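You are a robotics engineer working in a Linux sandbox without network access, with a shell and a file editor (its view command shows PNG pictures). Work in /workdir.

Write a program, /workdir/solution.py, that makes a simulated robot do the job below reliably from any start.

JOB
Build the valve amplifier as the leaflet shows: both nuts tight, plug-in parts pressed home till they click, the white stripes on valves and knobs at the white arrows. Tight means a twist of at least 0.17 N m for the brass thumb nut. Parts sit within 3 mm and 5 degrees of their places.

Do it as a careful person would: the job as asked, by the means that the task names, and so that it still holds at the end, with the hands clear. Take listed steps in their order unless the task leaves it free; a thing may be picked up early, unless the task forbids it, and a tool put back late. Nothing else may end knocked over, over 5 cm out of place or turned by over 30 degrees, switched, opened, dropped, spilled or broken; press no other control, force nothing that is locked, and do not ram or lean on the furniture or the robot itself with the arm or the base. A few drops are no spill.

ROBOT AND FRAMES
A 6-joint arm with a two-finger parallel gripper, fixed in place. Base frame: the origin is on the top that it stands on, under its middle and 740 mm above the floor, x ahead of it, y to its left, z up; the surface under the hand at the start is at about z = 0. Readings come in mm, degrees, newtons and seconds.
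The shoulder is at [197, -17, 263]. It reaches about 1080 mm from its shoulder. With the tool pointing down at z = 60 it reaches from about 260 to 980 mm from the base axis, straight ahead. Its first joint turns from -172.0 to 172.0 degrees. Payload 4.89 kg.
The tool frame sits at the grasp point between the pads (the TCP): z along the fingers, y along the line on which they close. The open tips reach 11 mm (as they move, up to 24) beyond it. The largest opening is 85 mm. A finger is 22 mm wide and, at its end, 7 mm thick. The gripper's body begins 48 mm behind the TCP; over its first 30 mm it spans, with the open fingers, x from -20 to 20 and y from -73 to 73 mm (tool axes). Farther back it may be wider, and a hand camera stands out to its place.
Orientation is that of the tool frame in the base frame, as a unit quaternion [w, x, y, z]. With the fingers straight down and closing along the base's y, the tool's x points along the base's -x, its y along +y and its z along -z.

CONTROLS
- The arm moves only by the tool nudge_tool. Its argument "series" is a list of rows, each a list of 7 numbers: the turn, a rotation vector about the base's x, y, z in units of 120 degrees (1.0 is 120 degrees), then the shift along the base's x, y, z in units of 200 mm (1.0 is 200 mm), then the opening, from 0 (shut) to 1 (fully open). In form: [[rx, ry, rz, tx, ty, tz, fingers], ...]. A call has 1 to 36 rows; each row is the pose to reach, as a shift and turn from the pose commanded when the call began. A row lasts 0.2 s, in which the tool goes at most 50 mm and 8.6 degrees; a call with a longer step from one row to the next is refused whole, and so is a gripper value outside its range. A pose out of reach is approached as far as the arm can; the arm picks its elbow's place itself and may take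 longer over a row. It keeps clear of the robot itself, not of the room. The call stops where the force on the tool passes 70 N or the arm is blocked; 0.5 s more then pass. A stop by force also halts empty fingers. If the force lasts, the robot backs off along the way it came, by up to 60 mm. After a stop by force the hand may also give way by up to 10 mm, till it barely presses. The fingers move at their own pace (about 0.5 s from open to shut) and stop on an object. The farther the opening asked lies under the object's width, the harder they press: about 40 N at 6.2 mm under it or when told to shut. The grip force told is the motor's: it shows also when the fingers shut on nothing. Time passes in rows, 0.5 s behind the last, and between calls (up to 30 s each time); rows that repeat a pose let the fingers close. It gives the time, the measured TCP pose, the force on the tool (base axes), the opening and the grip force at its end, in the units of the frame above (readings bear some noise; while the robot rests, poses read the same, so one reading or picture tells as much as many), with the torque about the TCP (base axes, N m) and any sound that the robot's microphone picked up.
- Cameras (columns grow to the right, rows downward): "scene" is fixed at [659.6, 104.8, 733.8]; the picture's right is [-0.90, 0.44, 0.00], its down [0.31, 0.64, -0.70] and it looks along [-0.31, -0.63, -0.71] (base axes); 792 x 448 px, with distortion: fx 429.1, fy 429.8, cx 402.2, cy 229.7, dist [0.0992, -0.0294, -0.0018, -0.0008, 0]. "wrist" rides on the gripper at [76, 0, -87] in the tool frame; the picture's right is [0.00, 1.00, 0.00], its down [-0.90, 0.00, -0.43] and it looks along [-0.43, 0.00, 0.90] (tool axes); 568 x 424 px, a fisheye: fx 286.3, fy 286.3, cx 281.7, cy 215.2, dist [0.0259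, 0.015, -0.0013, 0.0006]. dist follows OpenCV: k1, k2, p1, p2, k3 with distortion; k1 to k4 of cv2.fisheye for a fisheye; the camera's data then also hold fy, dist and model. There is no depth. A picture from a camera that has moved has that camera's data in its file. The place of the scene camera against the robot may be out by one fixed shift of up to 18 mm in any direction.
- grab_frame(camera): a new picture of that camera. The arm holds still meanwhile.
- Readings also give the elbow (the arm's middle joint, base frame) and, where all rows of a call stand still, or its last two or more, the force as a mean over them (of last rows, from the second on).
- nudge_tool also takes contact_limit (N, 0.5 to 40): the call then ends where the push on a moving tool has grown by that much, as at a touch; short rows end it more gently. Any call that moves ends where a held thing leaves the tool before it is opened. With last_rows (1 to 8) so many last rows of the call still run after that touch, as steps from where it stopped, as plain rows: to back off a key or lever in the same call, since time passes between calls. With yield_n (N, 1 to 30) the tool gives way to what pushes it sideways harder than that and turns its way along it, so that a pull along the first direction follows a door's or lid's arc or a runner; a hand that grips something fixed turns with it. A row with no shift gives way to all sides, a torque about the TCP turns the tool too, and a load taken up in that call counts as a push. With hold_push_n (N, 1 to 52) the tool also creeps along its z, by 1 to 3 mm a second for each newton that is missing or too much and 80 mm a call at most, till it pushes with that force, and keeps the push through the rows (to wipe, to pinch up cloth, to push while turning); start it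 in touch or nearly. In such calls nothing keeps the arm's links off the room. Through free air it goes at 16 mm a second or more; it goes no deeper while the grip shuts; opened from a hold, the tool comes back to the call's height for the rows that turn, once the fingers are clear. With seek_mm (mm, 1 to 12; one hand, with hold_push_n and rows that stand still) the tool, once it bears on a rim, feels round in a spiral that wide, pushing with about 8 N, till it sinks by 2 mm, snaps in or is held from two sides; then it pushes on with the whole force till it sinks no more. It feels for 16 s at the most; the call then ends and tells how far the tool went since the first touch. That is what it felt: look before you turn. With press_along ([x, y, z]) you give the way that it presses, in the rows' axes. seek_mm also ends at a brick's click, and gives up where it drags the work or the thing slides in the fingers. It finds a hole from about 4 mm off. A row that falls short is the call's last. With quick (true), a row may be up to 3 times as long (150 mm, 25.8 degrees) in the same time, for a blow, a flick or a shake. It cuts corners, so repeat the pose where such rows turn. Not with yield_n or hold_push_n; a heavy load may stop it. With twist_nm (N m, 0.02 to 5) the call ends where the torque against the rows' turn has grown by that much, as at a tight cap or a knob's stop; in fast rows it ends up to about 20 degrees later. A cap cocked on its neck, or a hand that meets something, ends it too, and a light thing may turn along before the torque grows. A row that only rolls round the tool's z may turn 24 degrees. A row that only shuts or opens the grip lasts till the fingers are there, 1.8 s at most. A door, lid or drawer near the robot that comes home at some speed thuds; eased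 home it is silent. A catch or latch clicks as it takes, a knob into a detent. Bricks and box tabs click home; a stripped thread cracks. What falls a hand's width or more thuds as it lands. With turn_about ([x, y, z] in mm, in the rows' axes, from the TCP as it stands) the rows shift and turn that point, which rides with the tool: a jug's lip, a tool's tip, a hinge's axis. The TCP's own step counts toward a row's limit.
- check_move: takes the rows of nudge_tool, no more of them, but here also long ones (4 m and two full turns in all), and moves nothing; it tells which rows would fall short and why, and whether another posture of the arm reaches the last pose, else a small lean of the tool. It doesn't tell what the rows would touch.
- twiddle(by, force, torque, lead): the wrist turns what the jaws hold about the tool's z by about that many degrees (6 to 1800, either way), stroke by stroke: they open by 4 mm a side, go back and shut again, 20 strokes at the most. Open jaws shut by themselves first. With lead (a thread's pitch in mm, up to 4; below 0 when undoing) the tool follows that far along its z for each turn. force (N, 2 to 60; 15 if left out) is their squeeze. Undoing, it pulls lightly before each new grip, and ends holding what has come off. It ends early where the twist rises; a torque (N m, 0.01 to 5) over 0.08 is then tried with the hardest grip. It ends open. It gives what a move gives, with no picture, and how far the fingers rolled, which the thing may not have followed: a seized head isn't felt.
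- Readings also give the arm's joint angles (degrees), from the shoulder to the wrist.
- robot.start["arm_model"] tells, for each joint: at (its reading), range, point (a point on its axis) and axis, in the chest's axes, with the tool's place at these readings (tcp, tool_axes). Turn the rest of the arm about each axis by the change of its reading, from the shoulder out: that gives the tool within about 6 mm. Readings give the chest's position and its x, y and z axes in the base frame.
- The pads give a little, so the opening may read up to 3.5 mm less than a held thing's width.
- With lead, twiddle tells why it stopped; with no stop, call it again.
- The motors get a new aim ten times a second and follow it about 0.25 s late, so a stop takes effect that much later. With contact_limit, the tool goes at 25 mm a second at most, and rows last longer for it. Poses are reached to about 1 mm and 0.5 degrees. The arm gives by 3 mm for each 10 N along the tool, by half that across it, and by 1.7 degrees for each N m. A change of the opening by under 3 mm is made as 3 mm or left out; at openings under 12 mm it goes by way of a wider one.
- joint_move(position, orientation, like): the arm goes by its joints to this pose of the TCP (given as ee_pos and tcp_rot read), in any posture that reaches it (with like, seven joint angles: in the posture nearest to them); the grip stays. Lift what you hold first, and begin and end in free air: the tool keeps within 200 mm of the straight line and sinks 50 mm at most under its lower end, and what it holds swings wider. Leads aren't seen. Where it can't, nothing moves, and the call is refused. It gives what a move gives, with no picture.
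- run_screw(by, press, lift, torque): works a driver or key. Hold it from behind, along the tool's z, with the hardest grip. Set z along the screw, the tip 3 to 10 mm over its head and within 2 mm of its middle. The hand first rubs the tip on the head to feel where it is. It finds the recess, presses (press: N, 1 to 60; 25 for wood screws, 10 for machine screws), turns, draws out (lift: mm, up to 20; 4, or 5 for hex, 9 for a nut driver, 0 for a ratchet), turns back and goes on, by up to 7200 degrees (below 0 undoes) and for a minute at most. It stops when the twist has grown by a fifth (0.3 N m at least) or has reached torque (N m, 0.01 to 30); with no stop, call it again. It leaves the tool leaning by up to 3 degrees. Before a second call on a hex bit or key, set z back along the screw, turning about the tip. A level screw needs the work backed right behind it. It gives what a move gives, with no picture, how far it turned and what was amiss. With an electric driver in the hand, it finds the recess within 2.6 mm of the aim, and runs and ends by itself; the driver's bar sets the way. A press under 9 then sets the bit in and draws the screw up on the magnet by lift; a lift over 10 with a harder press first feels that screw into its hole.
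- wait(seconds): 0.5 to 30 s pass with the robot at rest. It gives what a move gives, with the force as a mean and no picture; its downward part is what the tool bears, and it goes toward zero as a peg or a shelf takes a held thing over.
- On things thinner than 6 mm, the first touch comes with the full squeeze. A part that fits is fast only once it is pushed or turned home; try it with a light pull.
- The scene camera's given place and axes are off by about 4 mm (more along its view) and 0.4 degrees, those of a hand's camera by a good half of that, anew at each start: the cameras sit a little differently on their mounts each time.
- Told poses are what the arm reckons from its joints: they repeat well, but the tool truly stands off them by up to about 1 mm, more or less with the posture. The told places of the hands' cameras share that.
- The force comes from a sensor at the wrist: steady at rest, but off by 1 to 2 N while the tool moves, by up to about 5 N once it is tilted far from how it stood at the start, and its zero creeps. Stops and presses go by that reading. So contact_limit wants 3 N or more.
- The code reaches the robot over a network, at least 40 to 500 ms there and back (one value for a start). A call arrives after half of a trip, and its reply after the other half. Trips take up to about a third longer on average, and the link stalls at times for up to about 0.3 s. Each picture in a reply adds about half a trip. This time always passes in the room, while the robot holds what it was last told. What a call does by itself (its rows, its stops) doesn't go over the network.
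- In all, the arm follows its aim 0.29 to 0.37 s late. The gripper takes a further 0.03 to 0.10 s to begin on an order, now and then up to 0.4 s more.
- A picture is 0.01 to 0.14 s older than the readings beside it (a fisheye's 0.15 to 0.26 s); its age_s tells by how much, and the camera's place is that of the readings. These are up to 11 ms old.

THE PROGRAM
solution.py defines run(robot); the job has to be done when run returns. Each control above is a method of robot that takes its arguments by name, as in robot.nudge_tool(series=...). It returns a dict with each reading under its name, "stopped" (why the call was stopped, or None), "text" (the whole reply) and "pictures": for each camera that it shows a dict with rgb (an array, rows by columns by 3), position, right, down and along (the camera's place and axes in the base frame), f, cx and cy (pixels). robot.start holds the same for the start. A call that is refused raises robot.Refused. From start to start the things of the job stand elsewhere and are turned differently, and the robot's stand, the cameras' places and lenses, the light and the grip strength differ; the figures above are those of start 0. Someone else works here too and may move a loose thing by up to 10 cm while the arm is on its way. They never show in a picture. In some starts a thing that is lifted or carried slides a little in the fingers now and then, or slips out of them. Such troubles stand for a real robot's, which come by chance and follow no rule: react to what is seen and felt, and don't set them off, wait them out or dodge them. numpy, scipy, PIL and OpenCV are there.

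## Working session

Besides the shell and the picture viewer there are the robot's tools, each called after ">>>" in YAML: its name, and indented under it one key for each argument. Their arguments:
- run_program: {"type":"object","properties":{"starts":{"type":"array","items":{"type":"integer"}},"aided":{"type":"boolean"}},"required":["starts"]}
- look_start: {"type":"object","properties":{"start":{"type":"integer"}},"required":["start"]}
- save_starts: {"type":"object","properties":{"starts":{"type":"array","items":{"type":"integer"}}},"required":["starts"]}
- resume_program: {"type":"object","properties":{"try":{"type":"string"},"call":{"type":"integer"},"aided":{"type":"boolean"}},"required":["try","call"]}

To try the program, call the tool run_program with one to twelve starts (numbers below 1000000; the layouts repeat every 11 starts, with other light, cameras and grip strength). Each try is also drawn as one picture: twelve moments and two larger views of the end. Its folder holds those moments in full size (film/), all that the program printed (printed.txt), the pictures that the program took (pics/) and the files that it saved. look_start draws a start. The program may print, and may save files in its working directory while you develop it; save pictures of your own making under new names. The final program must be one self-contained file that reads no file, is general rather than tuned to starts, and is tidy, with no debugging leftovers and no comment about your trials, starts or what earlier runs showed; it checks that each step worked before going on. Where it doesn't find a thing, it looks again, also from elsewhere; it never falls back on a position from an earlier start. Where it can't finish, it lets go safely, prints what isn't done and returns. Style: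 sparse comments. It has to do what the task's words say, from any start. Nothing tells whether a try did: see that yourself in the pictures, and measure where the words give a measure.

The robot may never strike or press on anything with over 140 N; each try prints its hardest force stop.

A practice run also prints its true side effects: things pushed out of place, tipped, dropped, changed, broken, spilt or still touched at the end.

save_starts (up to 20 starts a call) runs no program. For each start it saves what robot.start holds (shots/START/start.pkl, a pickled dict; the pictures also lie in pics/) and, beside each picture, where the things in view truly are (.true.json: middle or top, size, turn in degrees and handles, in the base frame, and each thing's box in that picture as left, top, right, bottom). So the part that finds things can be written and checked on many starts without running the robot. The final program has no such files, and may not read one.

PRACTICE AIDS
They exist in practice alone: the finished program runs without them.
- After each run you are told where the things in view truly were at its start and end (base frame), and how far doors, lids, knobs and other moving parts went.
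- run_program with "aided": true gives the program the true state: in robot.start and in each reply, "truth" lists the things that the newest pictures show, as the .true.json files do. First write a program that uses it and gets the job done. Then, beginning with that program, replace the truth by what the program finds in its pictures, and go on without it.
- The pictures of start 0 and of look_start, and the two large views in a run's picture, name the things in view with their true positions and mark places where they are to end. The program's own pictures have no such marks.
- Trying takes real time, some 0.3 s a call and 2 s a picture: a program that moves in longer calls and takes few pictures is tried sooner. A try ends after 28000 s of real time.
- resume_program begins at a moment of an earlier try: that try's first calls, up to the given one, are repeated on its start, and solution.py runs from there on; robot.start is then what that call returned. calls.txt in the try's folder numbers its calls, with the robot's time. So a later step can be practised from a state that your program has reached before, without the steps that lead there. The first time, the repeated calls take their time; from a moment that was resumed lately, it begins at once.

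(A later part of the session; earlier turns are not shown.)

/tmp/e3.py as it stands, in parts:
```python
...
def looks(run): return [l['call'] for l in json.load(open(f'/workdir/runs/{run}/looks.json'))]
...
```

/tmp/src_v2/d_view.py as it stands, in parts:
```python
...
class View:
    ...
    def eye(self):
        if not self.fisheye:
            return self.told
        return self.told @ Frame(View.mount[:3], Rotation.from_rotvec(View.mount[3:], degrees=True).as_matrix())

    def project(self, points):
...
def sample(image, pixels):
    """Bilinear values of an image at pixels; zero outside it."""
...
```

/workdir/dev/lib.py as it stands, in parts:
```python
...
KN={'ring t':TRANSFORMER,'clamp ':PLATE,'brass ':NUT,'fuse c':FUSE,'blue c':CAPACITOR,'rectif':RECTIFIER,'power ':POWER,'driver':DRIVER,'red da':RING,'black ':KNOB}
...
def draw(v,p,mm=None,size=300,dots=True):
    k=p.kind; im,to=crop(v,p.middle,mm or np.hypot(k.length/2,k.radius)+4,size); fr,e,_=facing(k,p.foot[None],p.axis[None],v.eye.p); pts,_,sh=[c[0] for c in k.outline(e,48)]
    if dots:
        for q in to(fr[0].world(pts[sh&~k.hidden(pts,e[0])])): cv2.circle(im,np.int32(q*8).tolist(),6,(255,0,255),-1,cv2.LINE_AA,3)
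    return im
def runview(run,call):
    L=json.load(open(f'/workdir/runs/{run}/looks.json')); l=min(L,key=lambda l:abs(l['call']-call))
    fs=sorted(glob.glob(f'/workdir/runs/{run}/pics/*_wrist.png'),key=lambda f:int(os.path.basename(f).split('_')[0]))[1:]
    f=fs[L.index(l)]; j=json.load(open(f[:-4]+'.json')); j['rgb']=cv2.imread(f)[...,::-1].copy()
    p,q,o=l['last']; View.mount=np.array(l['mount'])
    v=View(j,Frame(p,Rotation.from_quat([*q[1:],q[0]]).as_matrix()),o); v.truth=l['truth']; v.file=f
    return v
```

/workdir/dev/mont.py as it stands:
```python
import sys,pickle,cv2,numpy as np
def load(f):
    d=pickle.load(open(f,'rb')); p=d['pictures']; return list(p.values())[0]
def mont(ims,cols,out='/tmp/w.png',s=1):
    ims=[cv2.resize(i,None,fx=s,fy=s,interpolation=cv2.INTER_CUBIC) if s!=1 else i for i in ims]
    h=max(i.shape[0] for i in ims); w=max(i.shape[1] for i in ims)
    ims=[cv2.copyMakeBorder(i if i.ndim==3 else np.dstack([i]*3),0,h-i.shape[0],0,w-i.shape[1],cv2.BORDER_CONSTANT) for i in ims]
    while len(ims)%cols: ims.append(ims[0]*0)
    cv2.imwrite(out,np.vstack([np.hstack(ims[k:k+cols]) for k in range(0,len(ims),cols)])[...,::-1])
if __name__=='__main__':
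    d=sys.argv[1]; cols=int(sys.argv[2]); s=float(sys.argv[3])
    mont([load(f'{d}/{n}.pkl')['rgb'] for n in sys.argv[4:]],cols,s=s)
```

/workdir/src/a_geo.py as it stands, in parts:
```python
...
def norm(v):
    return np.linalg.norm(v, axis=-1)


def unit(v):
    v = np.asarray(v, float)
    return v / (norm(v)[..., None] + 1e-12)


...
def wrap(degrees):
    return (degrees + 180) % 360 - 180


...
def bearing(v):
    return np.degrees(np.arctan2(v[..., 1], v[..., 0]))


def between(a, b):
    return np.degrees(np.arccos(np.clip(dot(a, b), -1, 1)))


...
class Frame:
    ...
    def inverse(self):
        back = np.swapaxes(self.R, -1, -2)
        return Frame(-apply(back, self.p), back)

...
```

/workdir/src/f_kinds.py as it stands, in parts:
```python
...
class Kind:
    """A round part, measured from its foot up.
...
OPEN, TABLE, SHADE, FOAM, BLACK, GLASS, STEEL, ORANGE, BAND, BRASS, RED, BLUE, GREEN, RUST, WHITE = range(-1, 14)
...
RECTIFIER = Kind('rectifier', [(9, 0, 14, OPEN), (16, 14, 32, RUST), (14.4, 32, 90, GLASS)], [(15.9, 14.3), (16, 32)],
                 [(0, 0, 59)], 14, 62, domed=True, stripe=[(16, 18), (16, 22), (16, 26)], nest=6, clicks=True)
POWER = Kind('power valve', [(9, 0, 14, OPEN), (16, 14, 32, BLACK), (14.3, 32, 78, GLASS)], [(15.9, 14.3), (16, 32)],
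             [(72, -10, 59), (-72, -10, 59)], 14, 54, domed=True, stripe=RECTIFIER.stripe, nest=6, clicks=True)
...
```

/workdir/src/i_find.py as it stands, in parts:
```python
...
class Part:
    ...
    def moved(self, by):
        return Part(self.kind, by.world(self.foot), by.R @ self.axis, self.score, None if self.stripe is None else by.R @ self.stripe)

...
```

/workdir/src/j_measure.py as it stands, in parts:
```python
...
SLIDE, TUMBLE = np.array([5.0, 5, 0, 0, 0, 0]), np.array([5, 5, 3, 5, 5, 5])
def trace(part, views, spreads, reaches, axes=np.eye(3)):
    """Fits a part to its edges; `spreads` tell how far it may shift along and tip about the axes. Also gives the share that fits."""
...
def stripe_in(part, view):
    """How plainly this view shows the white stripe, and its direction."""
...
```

```bash
cd /workdir && sed -i 's/stripe=\[(16, 18), (16, 22), (16, 26)\]/stripe=[(16.6, 18), (16.6, 22), (16.6, 26)]/' src/f_kinds.py && cat > /tmp/a6.py <<'EOF'
exec(open('/workdir/dev/lib.py').read())
def log(*a): pass
import copy
BASE=Kind('b',[(9,0,14,OPEN),(16,14,32,BLACK),(14.3,32,78,OPEN)],[(15.9,14.3),(16,32)],[(0,0,0)],14,54,stripe=POWER.stripe)
BASE2=Kind('b',[(9,0,14,OPEN),(16,14,32,BLACK),(14.3,32,78,OPEN)],[(15.9,14.3)],[(0,0,0)],14,54,stripe=POWER.stripe)
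R={}; ims=[]
for run in ('017_start3','017_start6','015_start10','017_start8','018_start0','018_start1','018_start11','018_start12'):
    L=json.load(open(f'runs/{run}/looks.json'))
    for l in L[20:]:
        if not l['truth']: continue
        for t in l['truth']:
            kind=KN.get(t['name'][:6])
            if kind is POWER and t['tilt']<2 and norm(np.array(t['centre'])-l['last'][0])<200:
                v=runview(run,l['call']); p=Part(kind,np.array(t['centre'])-Z*kind.length/2)
                if sample(v.free,v.project(p.foot[None]+22*Z))[0]<0.5 and v.opening>35 or norm(v.eye.p-p.foot)>260: continue
                sight=unit(v.eye.p-p.foot-22*Z); az=wrap(t['yaw']-90-bearing(sight))
                if abs(az)>38 or between(sight,Z)<28: continue
                side=np.cross(Z,unit(sight*[1,1,0]))
                for name,k,sp,re in (('all',POWER,SLIDE/3,(2,1.5)),('all3',POWER,SLIDE/3,(3,2,1.5)),('base',BASE,SLIDE/3,(3,2,1.5)),('basez',BASE,np.array([2,2,1,0,0,0]),(3,2,1.5)),('base2',BASE2,SLIDE/3,(3,2,1.5))):
                    for d in (-1,0,1):
                        q=trace(Part(k,p.foot+d*side),[v],sp,re)[0]; q.kind=POWER; s,w=stripe_in(q,v)
                        if s>0.3: R.setdefault((name,v.opening<35),[]).append(wrap(bearing(w)-t['yaw']+90))
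                        if (run,l['call']) in (('018_start1',115),('018_start12',97)) and name in('all','base'): im=draw(v,q,50,300); ims.append(im); print(name,d,(q.foot-p.foot)@side)
for k,e in R.items(): print(k,len(e),np.mean(e).round(2),np.std(e).round(2),np.percentile(np.abs(e),[90,100]))
mont(ims,4)
EOF
python3 /tmp/a6.py
```

```text
all -1 -1.0732447265702016
all 0 -0.13344202610485958
all 1 0.17976921816940908
base -1 -0.9740803371764384
base 0 -0.2810812236478468
base 1 -0.1794459028388385
all -1 -0.4224334747582255
all 0 -0.40094028553545735
all 1 0.29487360107071187
base -1 -0.6789320199102794
base 0 -0.5387969652638378
base 1 -0.28812389459332827
('all', True) 97 0.24 2.6 [4.19 8.81]
('all3', True) 98 0.47 1.66 [2.52 7.63]
('base', True) 99 0.54 2.01 [3.35 7.18]
('basez', True) 99 0.51 1.97 [3.76 6.9 ]
('base2', True) 98 0.41 1.73 [2.85 7.82]
('all', False) 57 0.17 2.48 [3.39 9.64]
('all3', False) 57 0.46 1.3 [2.14 3.15]
('base', False) 57 0.61 1.24 [1.82 4.41]
('basez', False) 57 0.62 1.2 [1.75 4.7 ]
('base2', False) 57 0.7 0.97 [1.87 3.3 ]
```

View /tmp/w.png

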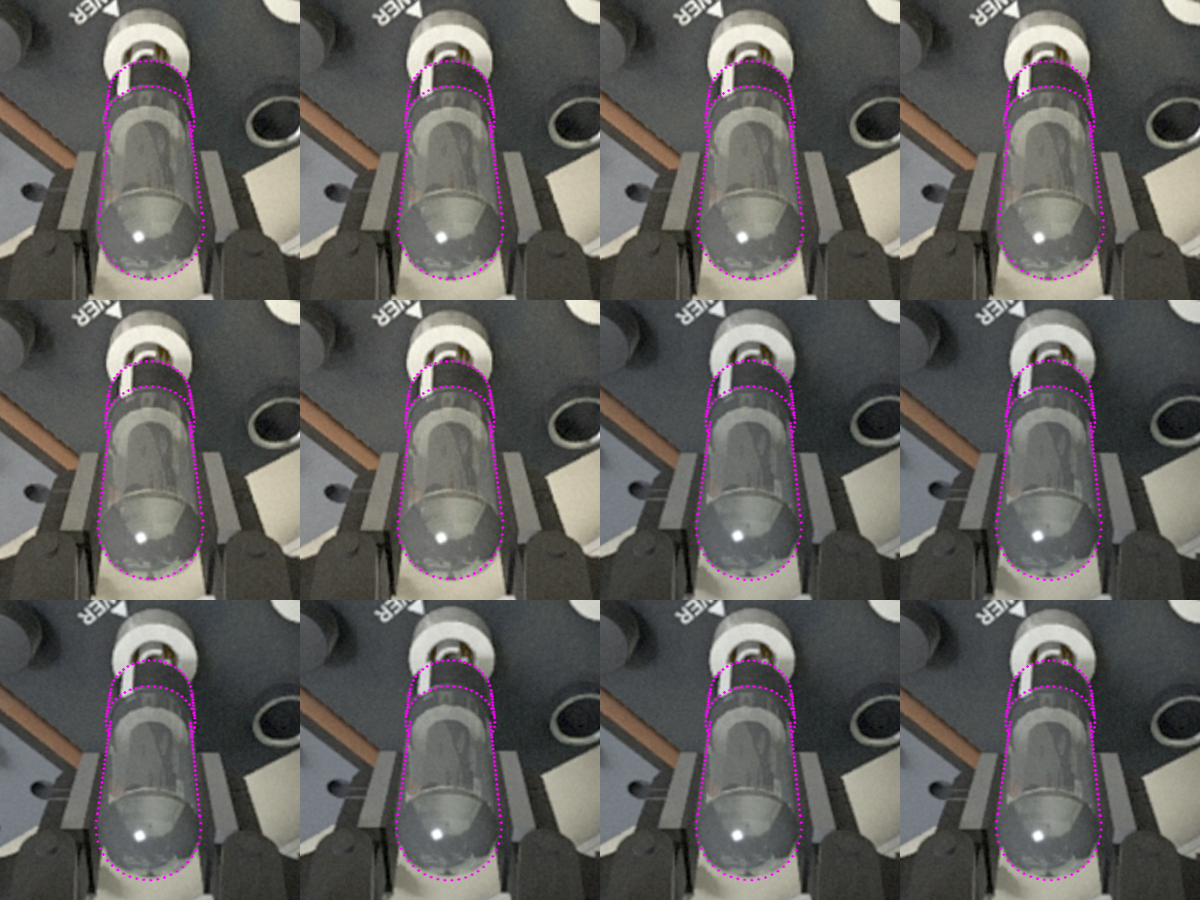

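```bash
cd /workdir && cat > /tmp/a7.py <<'EOF'
exec(open('/workdir/dev/lib.py').read())
def log(*a): pass
for run in ('017_start3','017_start6','015_start10','017_start8','018_start0','018_start1','018_start11','018_start12'):
    L=json.load(open(f'runs/{run}/looks.json')); out=[]
    for l in L[20:]:
        if not l['truth'] or l['last'][2]>35: continue
        for t in l['truth']:
            kind=KN.get(t['name'][:6])
            if kind is POWER and t['tilt']<2 and norm(np.array(t['centre'])-l['last'][0])<50:
                v=runview(run,l['call']); p=Part(kind,np.array(t['centre'])-Z*kind.length/2)
                h=p.moved(v.tool.inverse()); y=h.foot[1]; h.foot[1]=0; q=h.moved(v.tool); q.axis=Z
                sight=unit(v.eye.p-p.foot-22*Z); az=wrap(t['yaw']-90-bearing(sight))
                s,w=stripe_in(q,v); q2=trace(q,[v],np.array([.5,.5,0,0,0,0]),(3,2,1.5))[0]; s2,w2=stripe_in(q2,v)
                if s>0.25: out.append(f"#{l['call']} az{az:.0f} {wrap(bearing(w)-t['yaw']+90):.1f}/{wrap(bearing(w2)-t['yaw']+90):.1f}({s:.1f})")
    print(run,*out)
EOF
python3 /tmp/a7.py
```

```text
017_start3 #512 az-21 1.7/0.8(0.8) #534 az-45 4.9/2.0(0.5)
017_start6 #453 az-50 -0.6/0.1(0.3) #480 az14 -1.7/-0.6(1.3) #482 az13 0.3/-0.6(1.3)
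015_start10 #479 az46 -1.8/-1.2(0.5) #481 az47 -2.8/1.1(0.4) #534 az-44 -1.9/-0.5(0.3)
017_start8 #443 az1 -0.3/-0.2(1.5) #445 az-9 -1.5/0.9(1.4)
018_start0 #103 az-30 -1.8/1.3(1.3) #105 az-31 -1.6/1.1(1.3) #110 az-30 -3.0/0.2(1.1) #112 az-31 -4.1/-0.0(1.0) #114 az-33 -3.3/0.1(1.1) #116 az-32 -2.7/0.0(1.1) #118 az-32 -3.5/-0.2(1.1) #120 az-31 -2.1/-0.3(1.2)
018_start1 #113 az31 1.3/-0.5(1.3) #115 az31 2.9/2.9(1.3) #122 az30 2.3/0.7(0.8) #124 az29 2.3/0.4(0.7) #126 az28 1.2/0.6(0.7) #128 az29 2.0/0.5(0.8) #130 az29 2.1/0.6(0.8) #132 az30 2.4/2.7(1.3)
018_start11 #97 az-31 0.4/1.8(1.2) #99 az-31 -0.5/0.7(1.0) #105 az-31 1.1/-0.1(0.8) #107 az-32 0.9/0.3(0.4) #109 az-33 1.2/0.5(0.5)
018_start12 #95 az32 2.8/3.0(1.2) #97 az32 0.1/1.4(0.7) #101 az32 0.4/1.0(0.4) #105 az30 -0.6/0.0(0.3)
```

```bash
cd /workdir && for r in 017_start3 017_start6 017_start8; do grep -h " IN " runs/$r/log.txt | cut -d' ' -f4- | tr '\n' ';'; echo; done; grep -h " IN " runs/015_start10/printed.txt | cut -d' ' -f4- | tr '\n' ';'; echo; grep -h "  at " runs/017_start3/log.txt | uniq | cut -c1-90 | head -50; grep -o "grip force[^;]*" runs/017_start3/*.txt | head -3; head -c 600 runs/017_start3/calls.txt
```

```text
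ring transformer 0.00 ;ring transformer 0.10 ;clamp plate 0.00 ;clamp plate 0.00 ;thumb nut -0.80 ;thumb nut -0.40 ;fuse carrier -3.40 snap;capacitor -0.30 snap;capacitor -0.60 snap;rectifier 0.20 snap;power valve 0.10 snap;power valve 0.82 snap;driver valve -0.20 snap;driver valve -10.04 snap;damper ring -0.40 ;damper ring -0.40 ;knob -0.90 snap;knob -7.20 snap;
ring transformer -0.20 ;ring transformer 0.10 ;clamp plate -0.20 ;clamp plate -0.10 ;thumb nut -0.20 ;thumb nut -0.30 ;fuse carrier -3.70 snap;capacitor -0.20 snap;capacitor -0.30 snap;rectifier -0.00 snap;power valve 0.10 snap;power valve 1.30 snap;driver valve -0.10 snap;driver valve -0.30 snap;damper ring -0.30 ;damper ring -0.00 ;knob -6.40 snap;knob -3.00 snap;
ring transformer 0.10 ;ring transformer 0.40 ;clamp plate 0.00 ;clamp plate 0.10 ;thumb nut 0.60 ;thumb nut 0.10 ;fuse carrier -3.30 snap;capacitor -0.20 snap;capacitor -0.40 snap;rectifier 0.00 snap;power valve -0.00 snap;
ring transformer 0.00 ;ring transformer 0.40 ;clamp plate -0.20 ;clamp plate -0.10 ;thumb nut -0.60 ;thumb nut -0.50 ;fuse carrier -2.60 snap;capacitor -0.20 snap;capacitor -0.30 snap;rectifier 0.30 snap;power valve -0.00 snap;power valve -0.20 snap;driver valve 0.20 snap;driver valve -0.10 snap;damper ring 0.00 ;damper ring 0.00 ;knob -0.60 snap;knob -3.30 snap;
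134s #67   at [-0.26  0.47 -0.  ] [-0.2  0.  -2.6]  STOP
212s #116   at [ 0.04  0.21 -0.1 ] [-0.2  0.3 -2.9]  STOP
253s #144   at [ 0.81 -0.14 -0.  ] [0.  0.1 1.1]  STOP
289s #168   at [-0.24 -0.5  -0.  ] [ 0.1 -0.2  0.9]  STOP
327s #196   at [ 0.04 -0.62 -4.9 ] [-0.3  0.2  0. ]  STOP
505s #225   at [-0.2  -0.43 -4.6 ] [0.2 1.1 0.2]  STOP
686s #256   at [ 0.45  0.   -8.4 ] [0.1 1.1 0.6]  STOP
688s #257   at [ 0.43 -0.41 -4.1 ] [0.4 0.9 0.2]  STOP
742s #292   at [ -0.52   0.1  -10.1 ] [ 0.3  0.9 -1.2]  STOP
744s #293   at [ 0.14 -0.1  -4.3 ] [-0.1 -0.2 -0.9]  STOP
788s #322   at [ 0.22 -0.44 -7.5 ] [-0.5  0.5  0.3]  STOP
790s #323   at [-0.3  -0.69 -3.8 ] [ 0.1 -0.2 -0.1]  STOP
944s #404   at [ 0.24 -0.4  -1.4 ] [-0.1 -0.4  0.2]  STOP
1041s #458   at [-0.45 -0.02 -1.4 ] [ 0.   0.3 -0.2]  STOP
1176s #540   at [ 0.18 -0.03 -2.22] [-0.3 -0.3  0.8]  STOP
1178s #541   at [ 0.19  0.11 -2.12] [ 0.4 -0.1  1.2]  STOP
1220s #570   at [ 0.76  0.23 -1.11] [0.5 0.6 0.4]  STOP
1269s #601   at [-1.29 -0.37  1.72] [0.9 0.9 0.1]  
1410s #686   at [0.46 0.36 0.4 ] [-0.7  0.2  0.1]  STOP
1452s #712   at [-0.42  0.1   0.4 ] [-0.3  0.3 -0.3]  STOP
1495s #739   at [ 0.13  0.58 -9.1 ] [-1.3 -1.4 -1.3]  STOP
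1497s #740   at [ 0.03  0.49 -1.4 ] [ 0.  -0.7  0.4]  STOP
1539s #766   at [-0.13  0.45 -9.  ] [-0.4 -0.8 -0.3]  STOP
1542s #767   at [-0.2   0.33 -1.2 ] [ 0.1 -0.8  1.2]  STOP
1 1.1 s nudge_tool
2 1.2 s grab_frame
3 3.6 s nudge_tool
4 3.6 s grab_frame
5 6.2 s nudge_tool
6 6.2 s grab_frame
7 8.6 s nudge_tool
8 8.7 s grab_frame
9 10.3 s nudge_tool
10 10.3 s grab_frame
11 12.3 s nudge_tool
12 12.3 s grab_frame
13 14.5 s nudge_tool
14 14.6 s grab_frame
15 17.8 s nudge_tool
16 17.8 s grab_frame
17 20.0 s nudge_tool
18 20.0 s grab_frame
19 24.2 s nudge_tool
20 24.3 s grab_frame
21 26.5 s nudge_tool
22 26.5 s grab_frame
23 28.5 s nudge_tool
24 28.6 s grab_frame
25 31.9 s nudge_tool
26 31.9 s grab_frame
27 34.5 s nudge_tool
28 34.6 s grab_frame
29 36.4 s nudge_tool
30 36.4 
```

```bash
cd /workdir && wc -l src/*.py dev/*.py && cat mk.sh && ls runs | tail -20
```

```text
   138 src/a_geo.py
    83 src/b_kin.py
   135 src/c_arm.py
    90 src/d_view.py
    98 src/e_chassis.py
   113 src/f_kinds.py
    39 src/g_colour.py
   145 src/h_bench.py
   261 src/i_find.py
   124 src/j_measure.py
   242 src/k_plan.py
   387 src/m_job.py
    25 dev/ba0.py
    43 dev/ba1.py
    19 dev/ba2.py
    51 dev/base.py
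    49 dev/exp.py
    29 dev/geo.py
    14 dev/kin.py
    49 dev/lib.py
   310 dev/m_job_v1.py
    12 dev/mont.py
    13 dev/orc.py
    32 dev/orc2.py
    27 dev/orc3.py
     9 dev/sub.py
    16 dev/t1.py
    20 dev/t2.py
    12 dev/t3.py
    34 dev/t4.py
    27 dev/t5.py
    21 dev/t6.py
    19 dev/x_profile.py
    33 dev/x_topple.py
    29 dev/x_turn.py
    17 dev/z_calib.py
    35 dev/z_dev.py
    39 dev/z_survey_test.py
  2839 total
#!/bin/sh
cd /workdir
if [ "$1" = final ]; then cat src/[a-y]_*.py | grep -v '#dbg$' > solution.py; else cat src/[a-y]_*.py dev/z_dev.py > solution.py; fi
python3 -c "import solution" && wc -l solution.py
012_start0
012_start1
013_start0
014_start0
015_start10
015_start13
015_start3
015_start8
016_start0
016_start1
016_start11
016_start12
017_start13
017_start3
017_start6
017_start8
018_start0
018_start1
018_start11
018_start12
```

```bash
cd /workdir && cat src/m_job.py
```

```text
# ---------------------------------------------------------------- the job

PROBES = [np.zeros(3), *1.3 * heading(np.arange(0, 360, 60.0)), *2.6 * heading(np.arange(30, 390, 40.0))]
NUT_TORQUE, NUT_LEAD = 0.23, 1.0


class Builder:
    def __init__(self, robot):
        self.robot, self.arm, self.bench = robot, Arm(robot), None
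        self.held, self.grasp, self.chassis_in_doubt = None, None, False

    # ------------------------------------------------------------ looking

    def obstacles(self):
        return self.bench.obstacles() + [below(TALLEST)]

    def survey(self, chassis, count, obstacles, earlier=()):
        poses, views = survey_poses(chassis, count, obstacles, earlier), []
        self.arm.asked = 85
        while poses:
            nearest = np.argmin([norm((joints(pose) - joints(self.arm.pose)) * [2, 1, 1, 1, 1, 1]) for pose in poses])
            with suppress(Setback):
                self.arm.travel(poses.pop(nearest), obstacles)
            views.append(self.arm.look())
        return views

    def look_at(self, target, slant, distance, earlier=(), without=None):
        self.arm.asked = 85
        for _ in range(3):
            pose = viewpoint(self.arm, self.bench.obstacles(without), target, slant, distance, earlier)
            with suppress(Setback):
                self.arm.travel(pose, self.obstacles())
                break
            log('look failed', pose.p, self.arm.stopped)  #dbg
            self.arm.failed.append(pose)
        return self.arm.look()

    def sight(self, view, without=None):
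        sight = Sight(view, self.bench)
        sight.claim([part for part in self.bench.parts + self.bench.fitted if part is not without])
        return sight

    def get_bearings(self):
        """Finds the chassis, the things round it and the parts."""
        arm, views = self.arm, [View(self.robot.start['pictures']['scene'])]
        arm.line(Frame([*arm.pose.p[:2], max(345, arm.pose.p[2])], arm.pose.R))
        guess = spot_chassis(views + [arm.look()])
        for attempt in range(3):
            guess = guess or Frame(arm.pose.p * [1, 1, 0])
            aisle = Box(Frame(SHOULDER, turn(Z, bearing(guess.p - SHOULDER))), (-260, -300, -3000), (norm(guess.p - SHOULDER), 300, 3000))
            views = self.survey(guess, 14, [below(275), Walls(aisle, Drum(guess, 500, -3000, 3000))], views if attempt else ())
            chassis = find_chassis(views, guess, calibrate=True)
            if chassis and norm(chassis.p - guess.p) < 120:
                break
            guess = chassis or spot_chassis(views)
        if chassis is None:
            raise Setback('no chassis in sight')
        self.bench = Bench(chassis, views)
        self.take_stock(views, BY_PLAINNESS)
        self.measure_chassis(views)

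    def take_stock(self, views, kinds):
        """Finds these kinds in the views; while some are missing it looks closely at the foam, then wider over the table."""
        bench = self.bench
        for stage in range(4):
            if stage > 1:
                views = views + self.survey(bench.chassis, 7, bench.obstacles() + [below(200)], views)
            if stage != 1:
                take_stock(bench, [Sight(view, bench) for view in views], kinds)
            elif bench.foam and any(kind.nest and bench.lacks(kind) for kind in kinds):
                self.hunt([kind for kind in kinds if kind.nest], bench.foam.p)
            log('stock', stage, len(bench.parts), *[show(part) for part in bench.parts])  #dbg
            if not any(map(bench.lacks, kinds)):
                break

    def measure_chassis(self, overview=()):
        bench, views = self.bench, []
        for slant, distance in ((18, 165), (18, 165), (18, 165), (18, 165), (40, 190), (40, 190))[:6 if overview else 3]:
            views.append(self.look_at(bench.chassis.world([0, -5, 70]), slant, distance, views))
        chassis, share = fit_chassis(bench.chassis, [*views, *overview], (4, 2, 1.5), bool(overview), bench.covers())
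        log('chassis', chassis.p, bearing(chassis.R[:, 0]), share, View.mount)  #dbg
        if (share or 0) < PLAIN_RIMS:
            chassis = find_chassis(self.survey(bench.chassis, 8, bench.obstacles() + [below(220)]), bench.chassis, fitted=bench.fitted)
            if chassis is None:
                raise Setback('the chassis is not where it was')
        bench.move_chassis(chassis)
        self.chassis_in_doubt = share is None or share < PLAIN_RIMS

    def hunt(self, kinds, near):
        """Looks for missing parts round a place."""
        bench, views = self.bench, []
        for _ in range(3):
            views.append(self.look_at(near * [1, 1, 0], 28, 310, views))
        take_stock(bench, [Sight(view, bench) for view in views], kinds, near, 210)
        log('hunt', near, *[show(part) for part in bench.parts if part.kind in kinds])  #dbg

    def study(self, part):
        """The part as it shows from close by, or None where it isn't there."""
        views, sights, seen = [], [], part
        for count in range(1, 7):
            slant = 46 if seen.kind.domed and seen.kind.stripe and seen.upright else 27
            views.append(self.look_at(seen.middle, slant, 190, views, without=part))
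            sights.append(self.sight(views[-1], part))
            if count == 1:
                continue
            seen = reconsider(seen, self.bench, sights)
            plain = [rating(seen, [sight]) > LIKELY - 0.3 for sight in sights]
            log('study', show(seen), [round(float(rating(seen, [sight])), 1) for sight in sights])  #dbg
            sights = [sight for sight, good in zip(sights, plain) if good]
            if count - len(sights) > 1:
                return None
            if plain[-1] and len(sights) >= (2 if seen.level else 3):
                if not (seen.kind.stripe and seen.upright):
                    break
                seen.stripe = find_stripe(seen, [sight.view for sight in sights])
                log('stripe', None if seen.stripe is None else bearing(seen.stripe))  #dbg
                if seen.stripe is not None:
                    break
        return seen

    def locate(self, kind):
        bench, sweeps = self.bench, 0
        for _ in range(12):
            if not bench.loose(kind):
                sweeps += 1
                if sweeps > 2:
                    break
                views = self.survey(bench.chassis, 12, bench.obstacles() + [below(200)])
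                if sweeps > 1:
                    bench.parts, bench.ghosts = [], []
                self.take_stock(views, [kind] + [other for other in BY_PLAINNESS if other is not kind and sweeps > 1])
                continue
            part = min(bench.loose(kind), key=lambda part: norm(part.middle - self.arm.pose.p) + 500 * (not part.upright) + 900 * part.awkward)
            seen = self.study(part)
            bench.parts.remove(part)
            if seen is None:
                bench.ghosts.append(part)
                self.hunt([kind], part.middle)
                continue
            bench.parts.append(seen)
            if seen.kind is kind:
                return seen
        raise Setback(f'no {kind.name} in sight')

    # ------------------------------------------------------------ handling

    def plan(self, part, seat, staged):
        """A grasp that the arm can reach, the place to bring the part to, and whether that is its seat."""
        arm, bench = self.arm, self.bench
        for _ in range(14):
            ready = part.upright and (part.stripe is not None or not part.kind.stripe)
            straight = plan_direct(arm, bench, part, seat) if ready else (np.inf, None, None)
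            aside = plan_staging(arm, bench, part, ways_down(part)) if straight[0] > 5 + 10 * staged else (np.inf, None, None)
            direct = straight[0] < aside[0] + 4
            cost, grasp, place = straight if direct else aside
            if grasp is None:
                break
            log('plan', direct, cost, grasp.rows, grasp.gap, place.p, joints(part.frame @ grasp.tools), joints(place @ grasp.tools))  #dbg
            if arm.reaches(approach(part.frame @ grasp.tools, grasp, bench.skyline(part.middle)), self.obstacles()):
                return grasp, place, direct
            arm.failed += [part.frame @ grasp.tools] * 2
        part.awkward = True
        raise Setback(f'no way to take the {part.kind.name}')

    def pick(self, part, grasp):
        arm, kind, bench = self.arm, part.kind, self.bench
        over, near, tool = approach(part.frame @ grasp.tools, grasp, bench.skyline(part.middle))
        arm.asked = grasp.opening
        arm.travel(over, self.obstacles())
        self.grasp = grasp
        arm.line(near, 25)
        arm.arrive(near)
        view = arm.look()
        seen, _ = trace(part, [view], SLIDE / 2, (3, 1.5))
        log('near', show(seen), seen.foot - part.foot, rating(seen, [self.sight(view, part)]), _)  #dbg
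        if rating(seen, [self.sight(view, part)]) < LIKELY - 0.8:
            raise Setback(f'the {kind.name} has been moved')
        sight = unit(view.eye.p - part.middle)
        shift, depthwise = seen.foot - part.foot, unit(sight * [1, 1, 0])
        part.foot += shift - depthwise * (shift @ depthwise) * np.interp(between(sight, Z), [35, 55], [0, 1])
        _, near, tool = approach(part.frame @ grasp.tools, grasp, 0)
        arm.settle(near)
        if arm.feel(tool, 6, 5) > 2.5:
            arm.failed.append(tool)
            raise Setback('the fingers met something')
        arm.settle(tool)
        arm.grip(grasp.width - 3 if kind is RING else 0)
        log('grip', arm.opening, arm.force, arm.pose.p - tool.p)  #dbg
        if not self.grips():
            arm.failed.append(tool)
            raise Setback(f'the grip on the {kind.name} is wrong')
        held = part.moved(arm.pose.inverse())
        held = held.moved(Frame([0, 0, 0], swing(held.axis, unit(held.axis * [1, 0, 1]))))
        held.foot[1] = 0
        bench.parts.remove(part)
        bench.ghosts.clear()
        self.held, arm.load = held, load_balls(held)
        arm.line(arm.pose.shifted(20 * Z), 6, rest=0)
        self.check_hold()
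        arm.line(lifted(arm.pose, bench.skyline(part.middle), arm.load), 25)
        self.check_hold()

    def grips(self):
        return abs(self.arm.opening - self.grasp.width) < (1.8 if self.grasp.kind is RING else 3.2)

    def check_hold(self):
        if not self.grips():
            raise Setback(f'the {self.held.kind.name} slipped out')

    def tool_for(self, place):
        """The tool pose that puts the held part at that frame."""
        wanted = place @ self.grasp.tools
        R = swing(wanted.R @ self.held.axis, place.axis) @ wanted.R
        if self.held.stripe is not None and place.axis[2] > 0.99 and place.p[2] > 30:
            R = turn(Z, bearing(place.R[:, 0]) - bearing(R @ self.held.stripe)) @ R
        return Frame(place.p - R @ self.held.foot, R)

    def carry(self, place, gap):
        self.arm.travel(lifted(self.tool_for(place).shifted(gap * Z), self.bench.skyline(place.p), self.arm.load), self.obstacles())
        self.check_hold()

    def lower(self, place, gap):
        """Brings the held part down to that gap above a place, and sees how it sits in the fingers."""
        arm, tool = self.arm, self.tool_for(place).shifted(gap * Z)
        arm.line(tool, 20)
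        self.check_hold()
        arm.arrive(tool)
        view = arm.look()
        before = self.held  #dbg
        self.held = trace_held(self.held, view)
        log('hold', show(before.moved(view.tool)), 'change', view.tool.R @ (self.held.foot - before.foot), None if before.stripe is None else (round(bearing(view.tool.R @ before.stripe), 1), round(bearing(view.tool.R @ self.held.stripe), 1)))  #dbg
        return view

    def let_go(self):
        arm, grasp = self.arm, self.grasp
        arm.relax()
        self.held = arm.load = self.grasp = None
        arm.grip(grasp.opening)
        over, near, _ = approach(arm.pose, grasp, self.bench.skyline(arm.pose.p))
        arm.line(near, 12, rest=0)
        arm.line(over, 25)

    def set_down(self, place):
        self.carry(place, 18)
        self.lower(place, 18)
        self.arm.feel(self.tool_for(place).shifted(-10 * Z), 3.5, 2)
        log('set down', (self.arm.pose.p - self.tool_for(place).p)[2], self.arm.force)  #dbg
        self.check_hold()
        self.bench.parts.append(Part(self.held.kind, place.p, place.axis))
        self.let_go()

    def sighted_chassis(self, view):
        """The chassis by what is known and by this view, which is believed where they differ plainly."""
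        bench = self.bench
        seen, share = fit_chassis(bench.chassis, [view], (4, 2, 1.5), covers=bench.covers() + self.held.moved(view.tool).solids())
        off = norm(seen.world(SOCKETS) - bench.chassis.world(SOCKETS)).mean()
        log('local', view.tool.R.T @ (seen.p - bench.chassis.p), off, share)  #dbg
        if share is not None and share < PLAIN_RIMS - 0.1:
            self.chassis_in_doubt = True
            raise Setback('the chassis has been moved')
        if off > 1.2:
            self.chassis_in_doubt = True
            return seen
        return Frame((seen.p + bench.chassis.p) / 2, turn(Z, bearing(seen.R[:, 0] + bench.chassis.R[:, 0])))

    def insert(self, seat):
        arm, kind, spot = self.arm, self.held.kind, self.bench.chassis.inverse() @ seat
        gap = kind.mouth + 12
        self.carry(seat, gap)
        seat = self.sighted_chassis(arm.look()) @ spot
        seat = self.sighted_chassis(self.lower(seat, gap)) @ spot
        goal, arm.heard = self.tool_for(seat), ''

        def left():
            log('  at', goal.R.T @ (arm.pose.p - goal.p), arm.force, arm.heard, 'STOP' * bool(arm.stopped))  #dbg
            self.check_hold()
            return arm.pose.p[2] - goal.p[2]

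        for probe in PROBES:
            above = goal.shifted(probe + (kind.mouth + 4) * Z)
            arm.line(above, 6)
            arm.settle(above)
            arm.feel(goal.shifted(probe - 2 * Z), 4, 3)
            if kind is NUT:
                self.tighten(left())
                break
            if left() > 1.5:
                arm.feel(goal.shifted(probe - 4 * Z), 10, 2)
            if left() < 0.62 * kind.mouth:
                break
            self.chassis_in_doubt = True
            arm.relax()
            arm.line(arm.pose.shifted(3 * Z), rest=0)
        else:
            raise Setback(f'the {kind.name} does not go in')
        for force in (30, 38) if kind.clicks else (18,) * (kind is not NUT):
            if 'snap' not in arm.heard if kind.clicks else left() > 2:
                arm.relax()
                arm.feel(arm.pose.shifted(-(left() + 2 + 0.5 * force) * Z), force, 1.5)
        if 'snap' not in arm.heard if kind.clicks else kind is not NUT and left() > 3.5:
            raise Setback(f'the {kind.name} does not go home')
        log('IN', kind.name, arm.pose.p[2] - goal.p[2], arm.heard)  #dbg
        self.bench.fitted.append(Part(kind, self.bench.chassis.world(spot.p)))
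        self.let_go()

    def tighten(self, left):
        arm, rolled = self.arm, 0
        if abs(left - NUT.mouth) > 4:
            raise Setback('the thumb nut does not meet its stud')
        for _ in range(5):
            rolled += arm.order('twiddle', by=1800, lead=NUT_LEAD, torque=NUT_TORQUE, force=15)['fingers rolled']
            log('twiddle', rolled, arm.pose.p, arm.opening, arm.stopped)  #dbg
            if arm.stopped or rolled > 9 * 360:
                break
        if 'torque' not in (arm.stopped or '') or rolled < 3 * 360:
            arm.order('twiddle', by=-360 - min(rolled, 720), lead=-NUT_LEAD, force=40)
            arm.grip(0)
            raise Setback('the thumb nut does not run down its stud')

    def recover(self):
        """Gets the hand empty and clear after a setback."""
        arm, held = self.arm, self.held
        if held and self.grips():
            with suppress(Setback):
                arm.relax()
                if arm.feel(arm.pose.shifted(15 * Z), 12) < 4:
                    arm.line(lifted(arm.pose, self.bench.skyline(arm.pose.p), arm.load), 12)
                    self.check_hold()
                    place = plan_aside(arm, self.bench, None, self.grasp, free_spots(self.bench, None))[1]
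                    if place:
                        self.set_down(place)
        held, where = self.held, arm.pose.p
        if self.grasp:
            self.let_go()
        if held:
            self.hunt([held.kind], where)

    def fit(self, kind, spot):
        bench, staged, count = self.bench, 0, len(self.bench.fitted)
        for _ in range(12):
            try:
                if self.chassis_in_doubt:
                    self.measure_chassis()
                part = self.locate(kind)
                grasp, place, direct = self.plan(part, bench.chassis @ Frame(spot, turn(Z, -90.0)), staged)
                self.pick(part, grasp)
                (self.insert if direct else self.set_down)(place)
                staged += 1
            except Setback as setback:
                log('SETBACK', setback, '|', self.arm.stopped, self.arm.pose.p)  #dbg
                with suppress(Setback):
                    self.recover()
            if len(bench.fitted) > count:
                view = self.arm.look()  #dbg
                seen, share = trace(bench.fitted[-1], [view], np.array([0.3, 0.3, 3, 0.1, 0.1, 0.1]), (4, 2))  #dbg
                stripe = find_stripe(bench.fitted[-1], [view]) if kind.stripe else None  #dbg
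                log('after', show(seen), seen.foot - bench.fitted[-1].foot, share, None if stripe is None else wrap(bearing(stripe) - bearing(-bench.chassis.R[:, 1])), 'want y', bearing(bench.chassis.R[:, 0]) - 90)  #dbg
                return
        raise Setback(f'the {kind.name} could not be fitted')

    def build(self):
        self.get_bearings()
        for kind in STEPS:
            for spot in kind.seats:
                self.fit(kind, spot)

    def stand_clear(self):
        arm = self.arm
        with suppress(Setback):
            if self.grasp:
                self.let_go()
            arm.asked = 85
            if self.bench:
                arm.travel(viewpoint(arm, self.bench.obstacles(), self.bench.chassis.world([0, 0, 70]), 25, 330), self.obstacles())

    def undone(self):
        fitted = [part.kind for part in self.bench.fitted] if self.bench else []
        return [kind.name for kind in STEPS for _ in kind.seats[fitted.count(kind):]]


def run(robot):
    builder = Builder(robot)
    try:
        builder.build()
    except Setback as setback:
        print(f'Stopped: {setback}. Not fitted: {", ".join(builder.undone())}.')
    builder.stand_clear()
```

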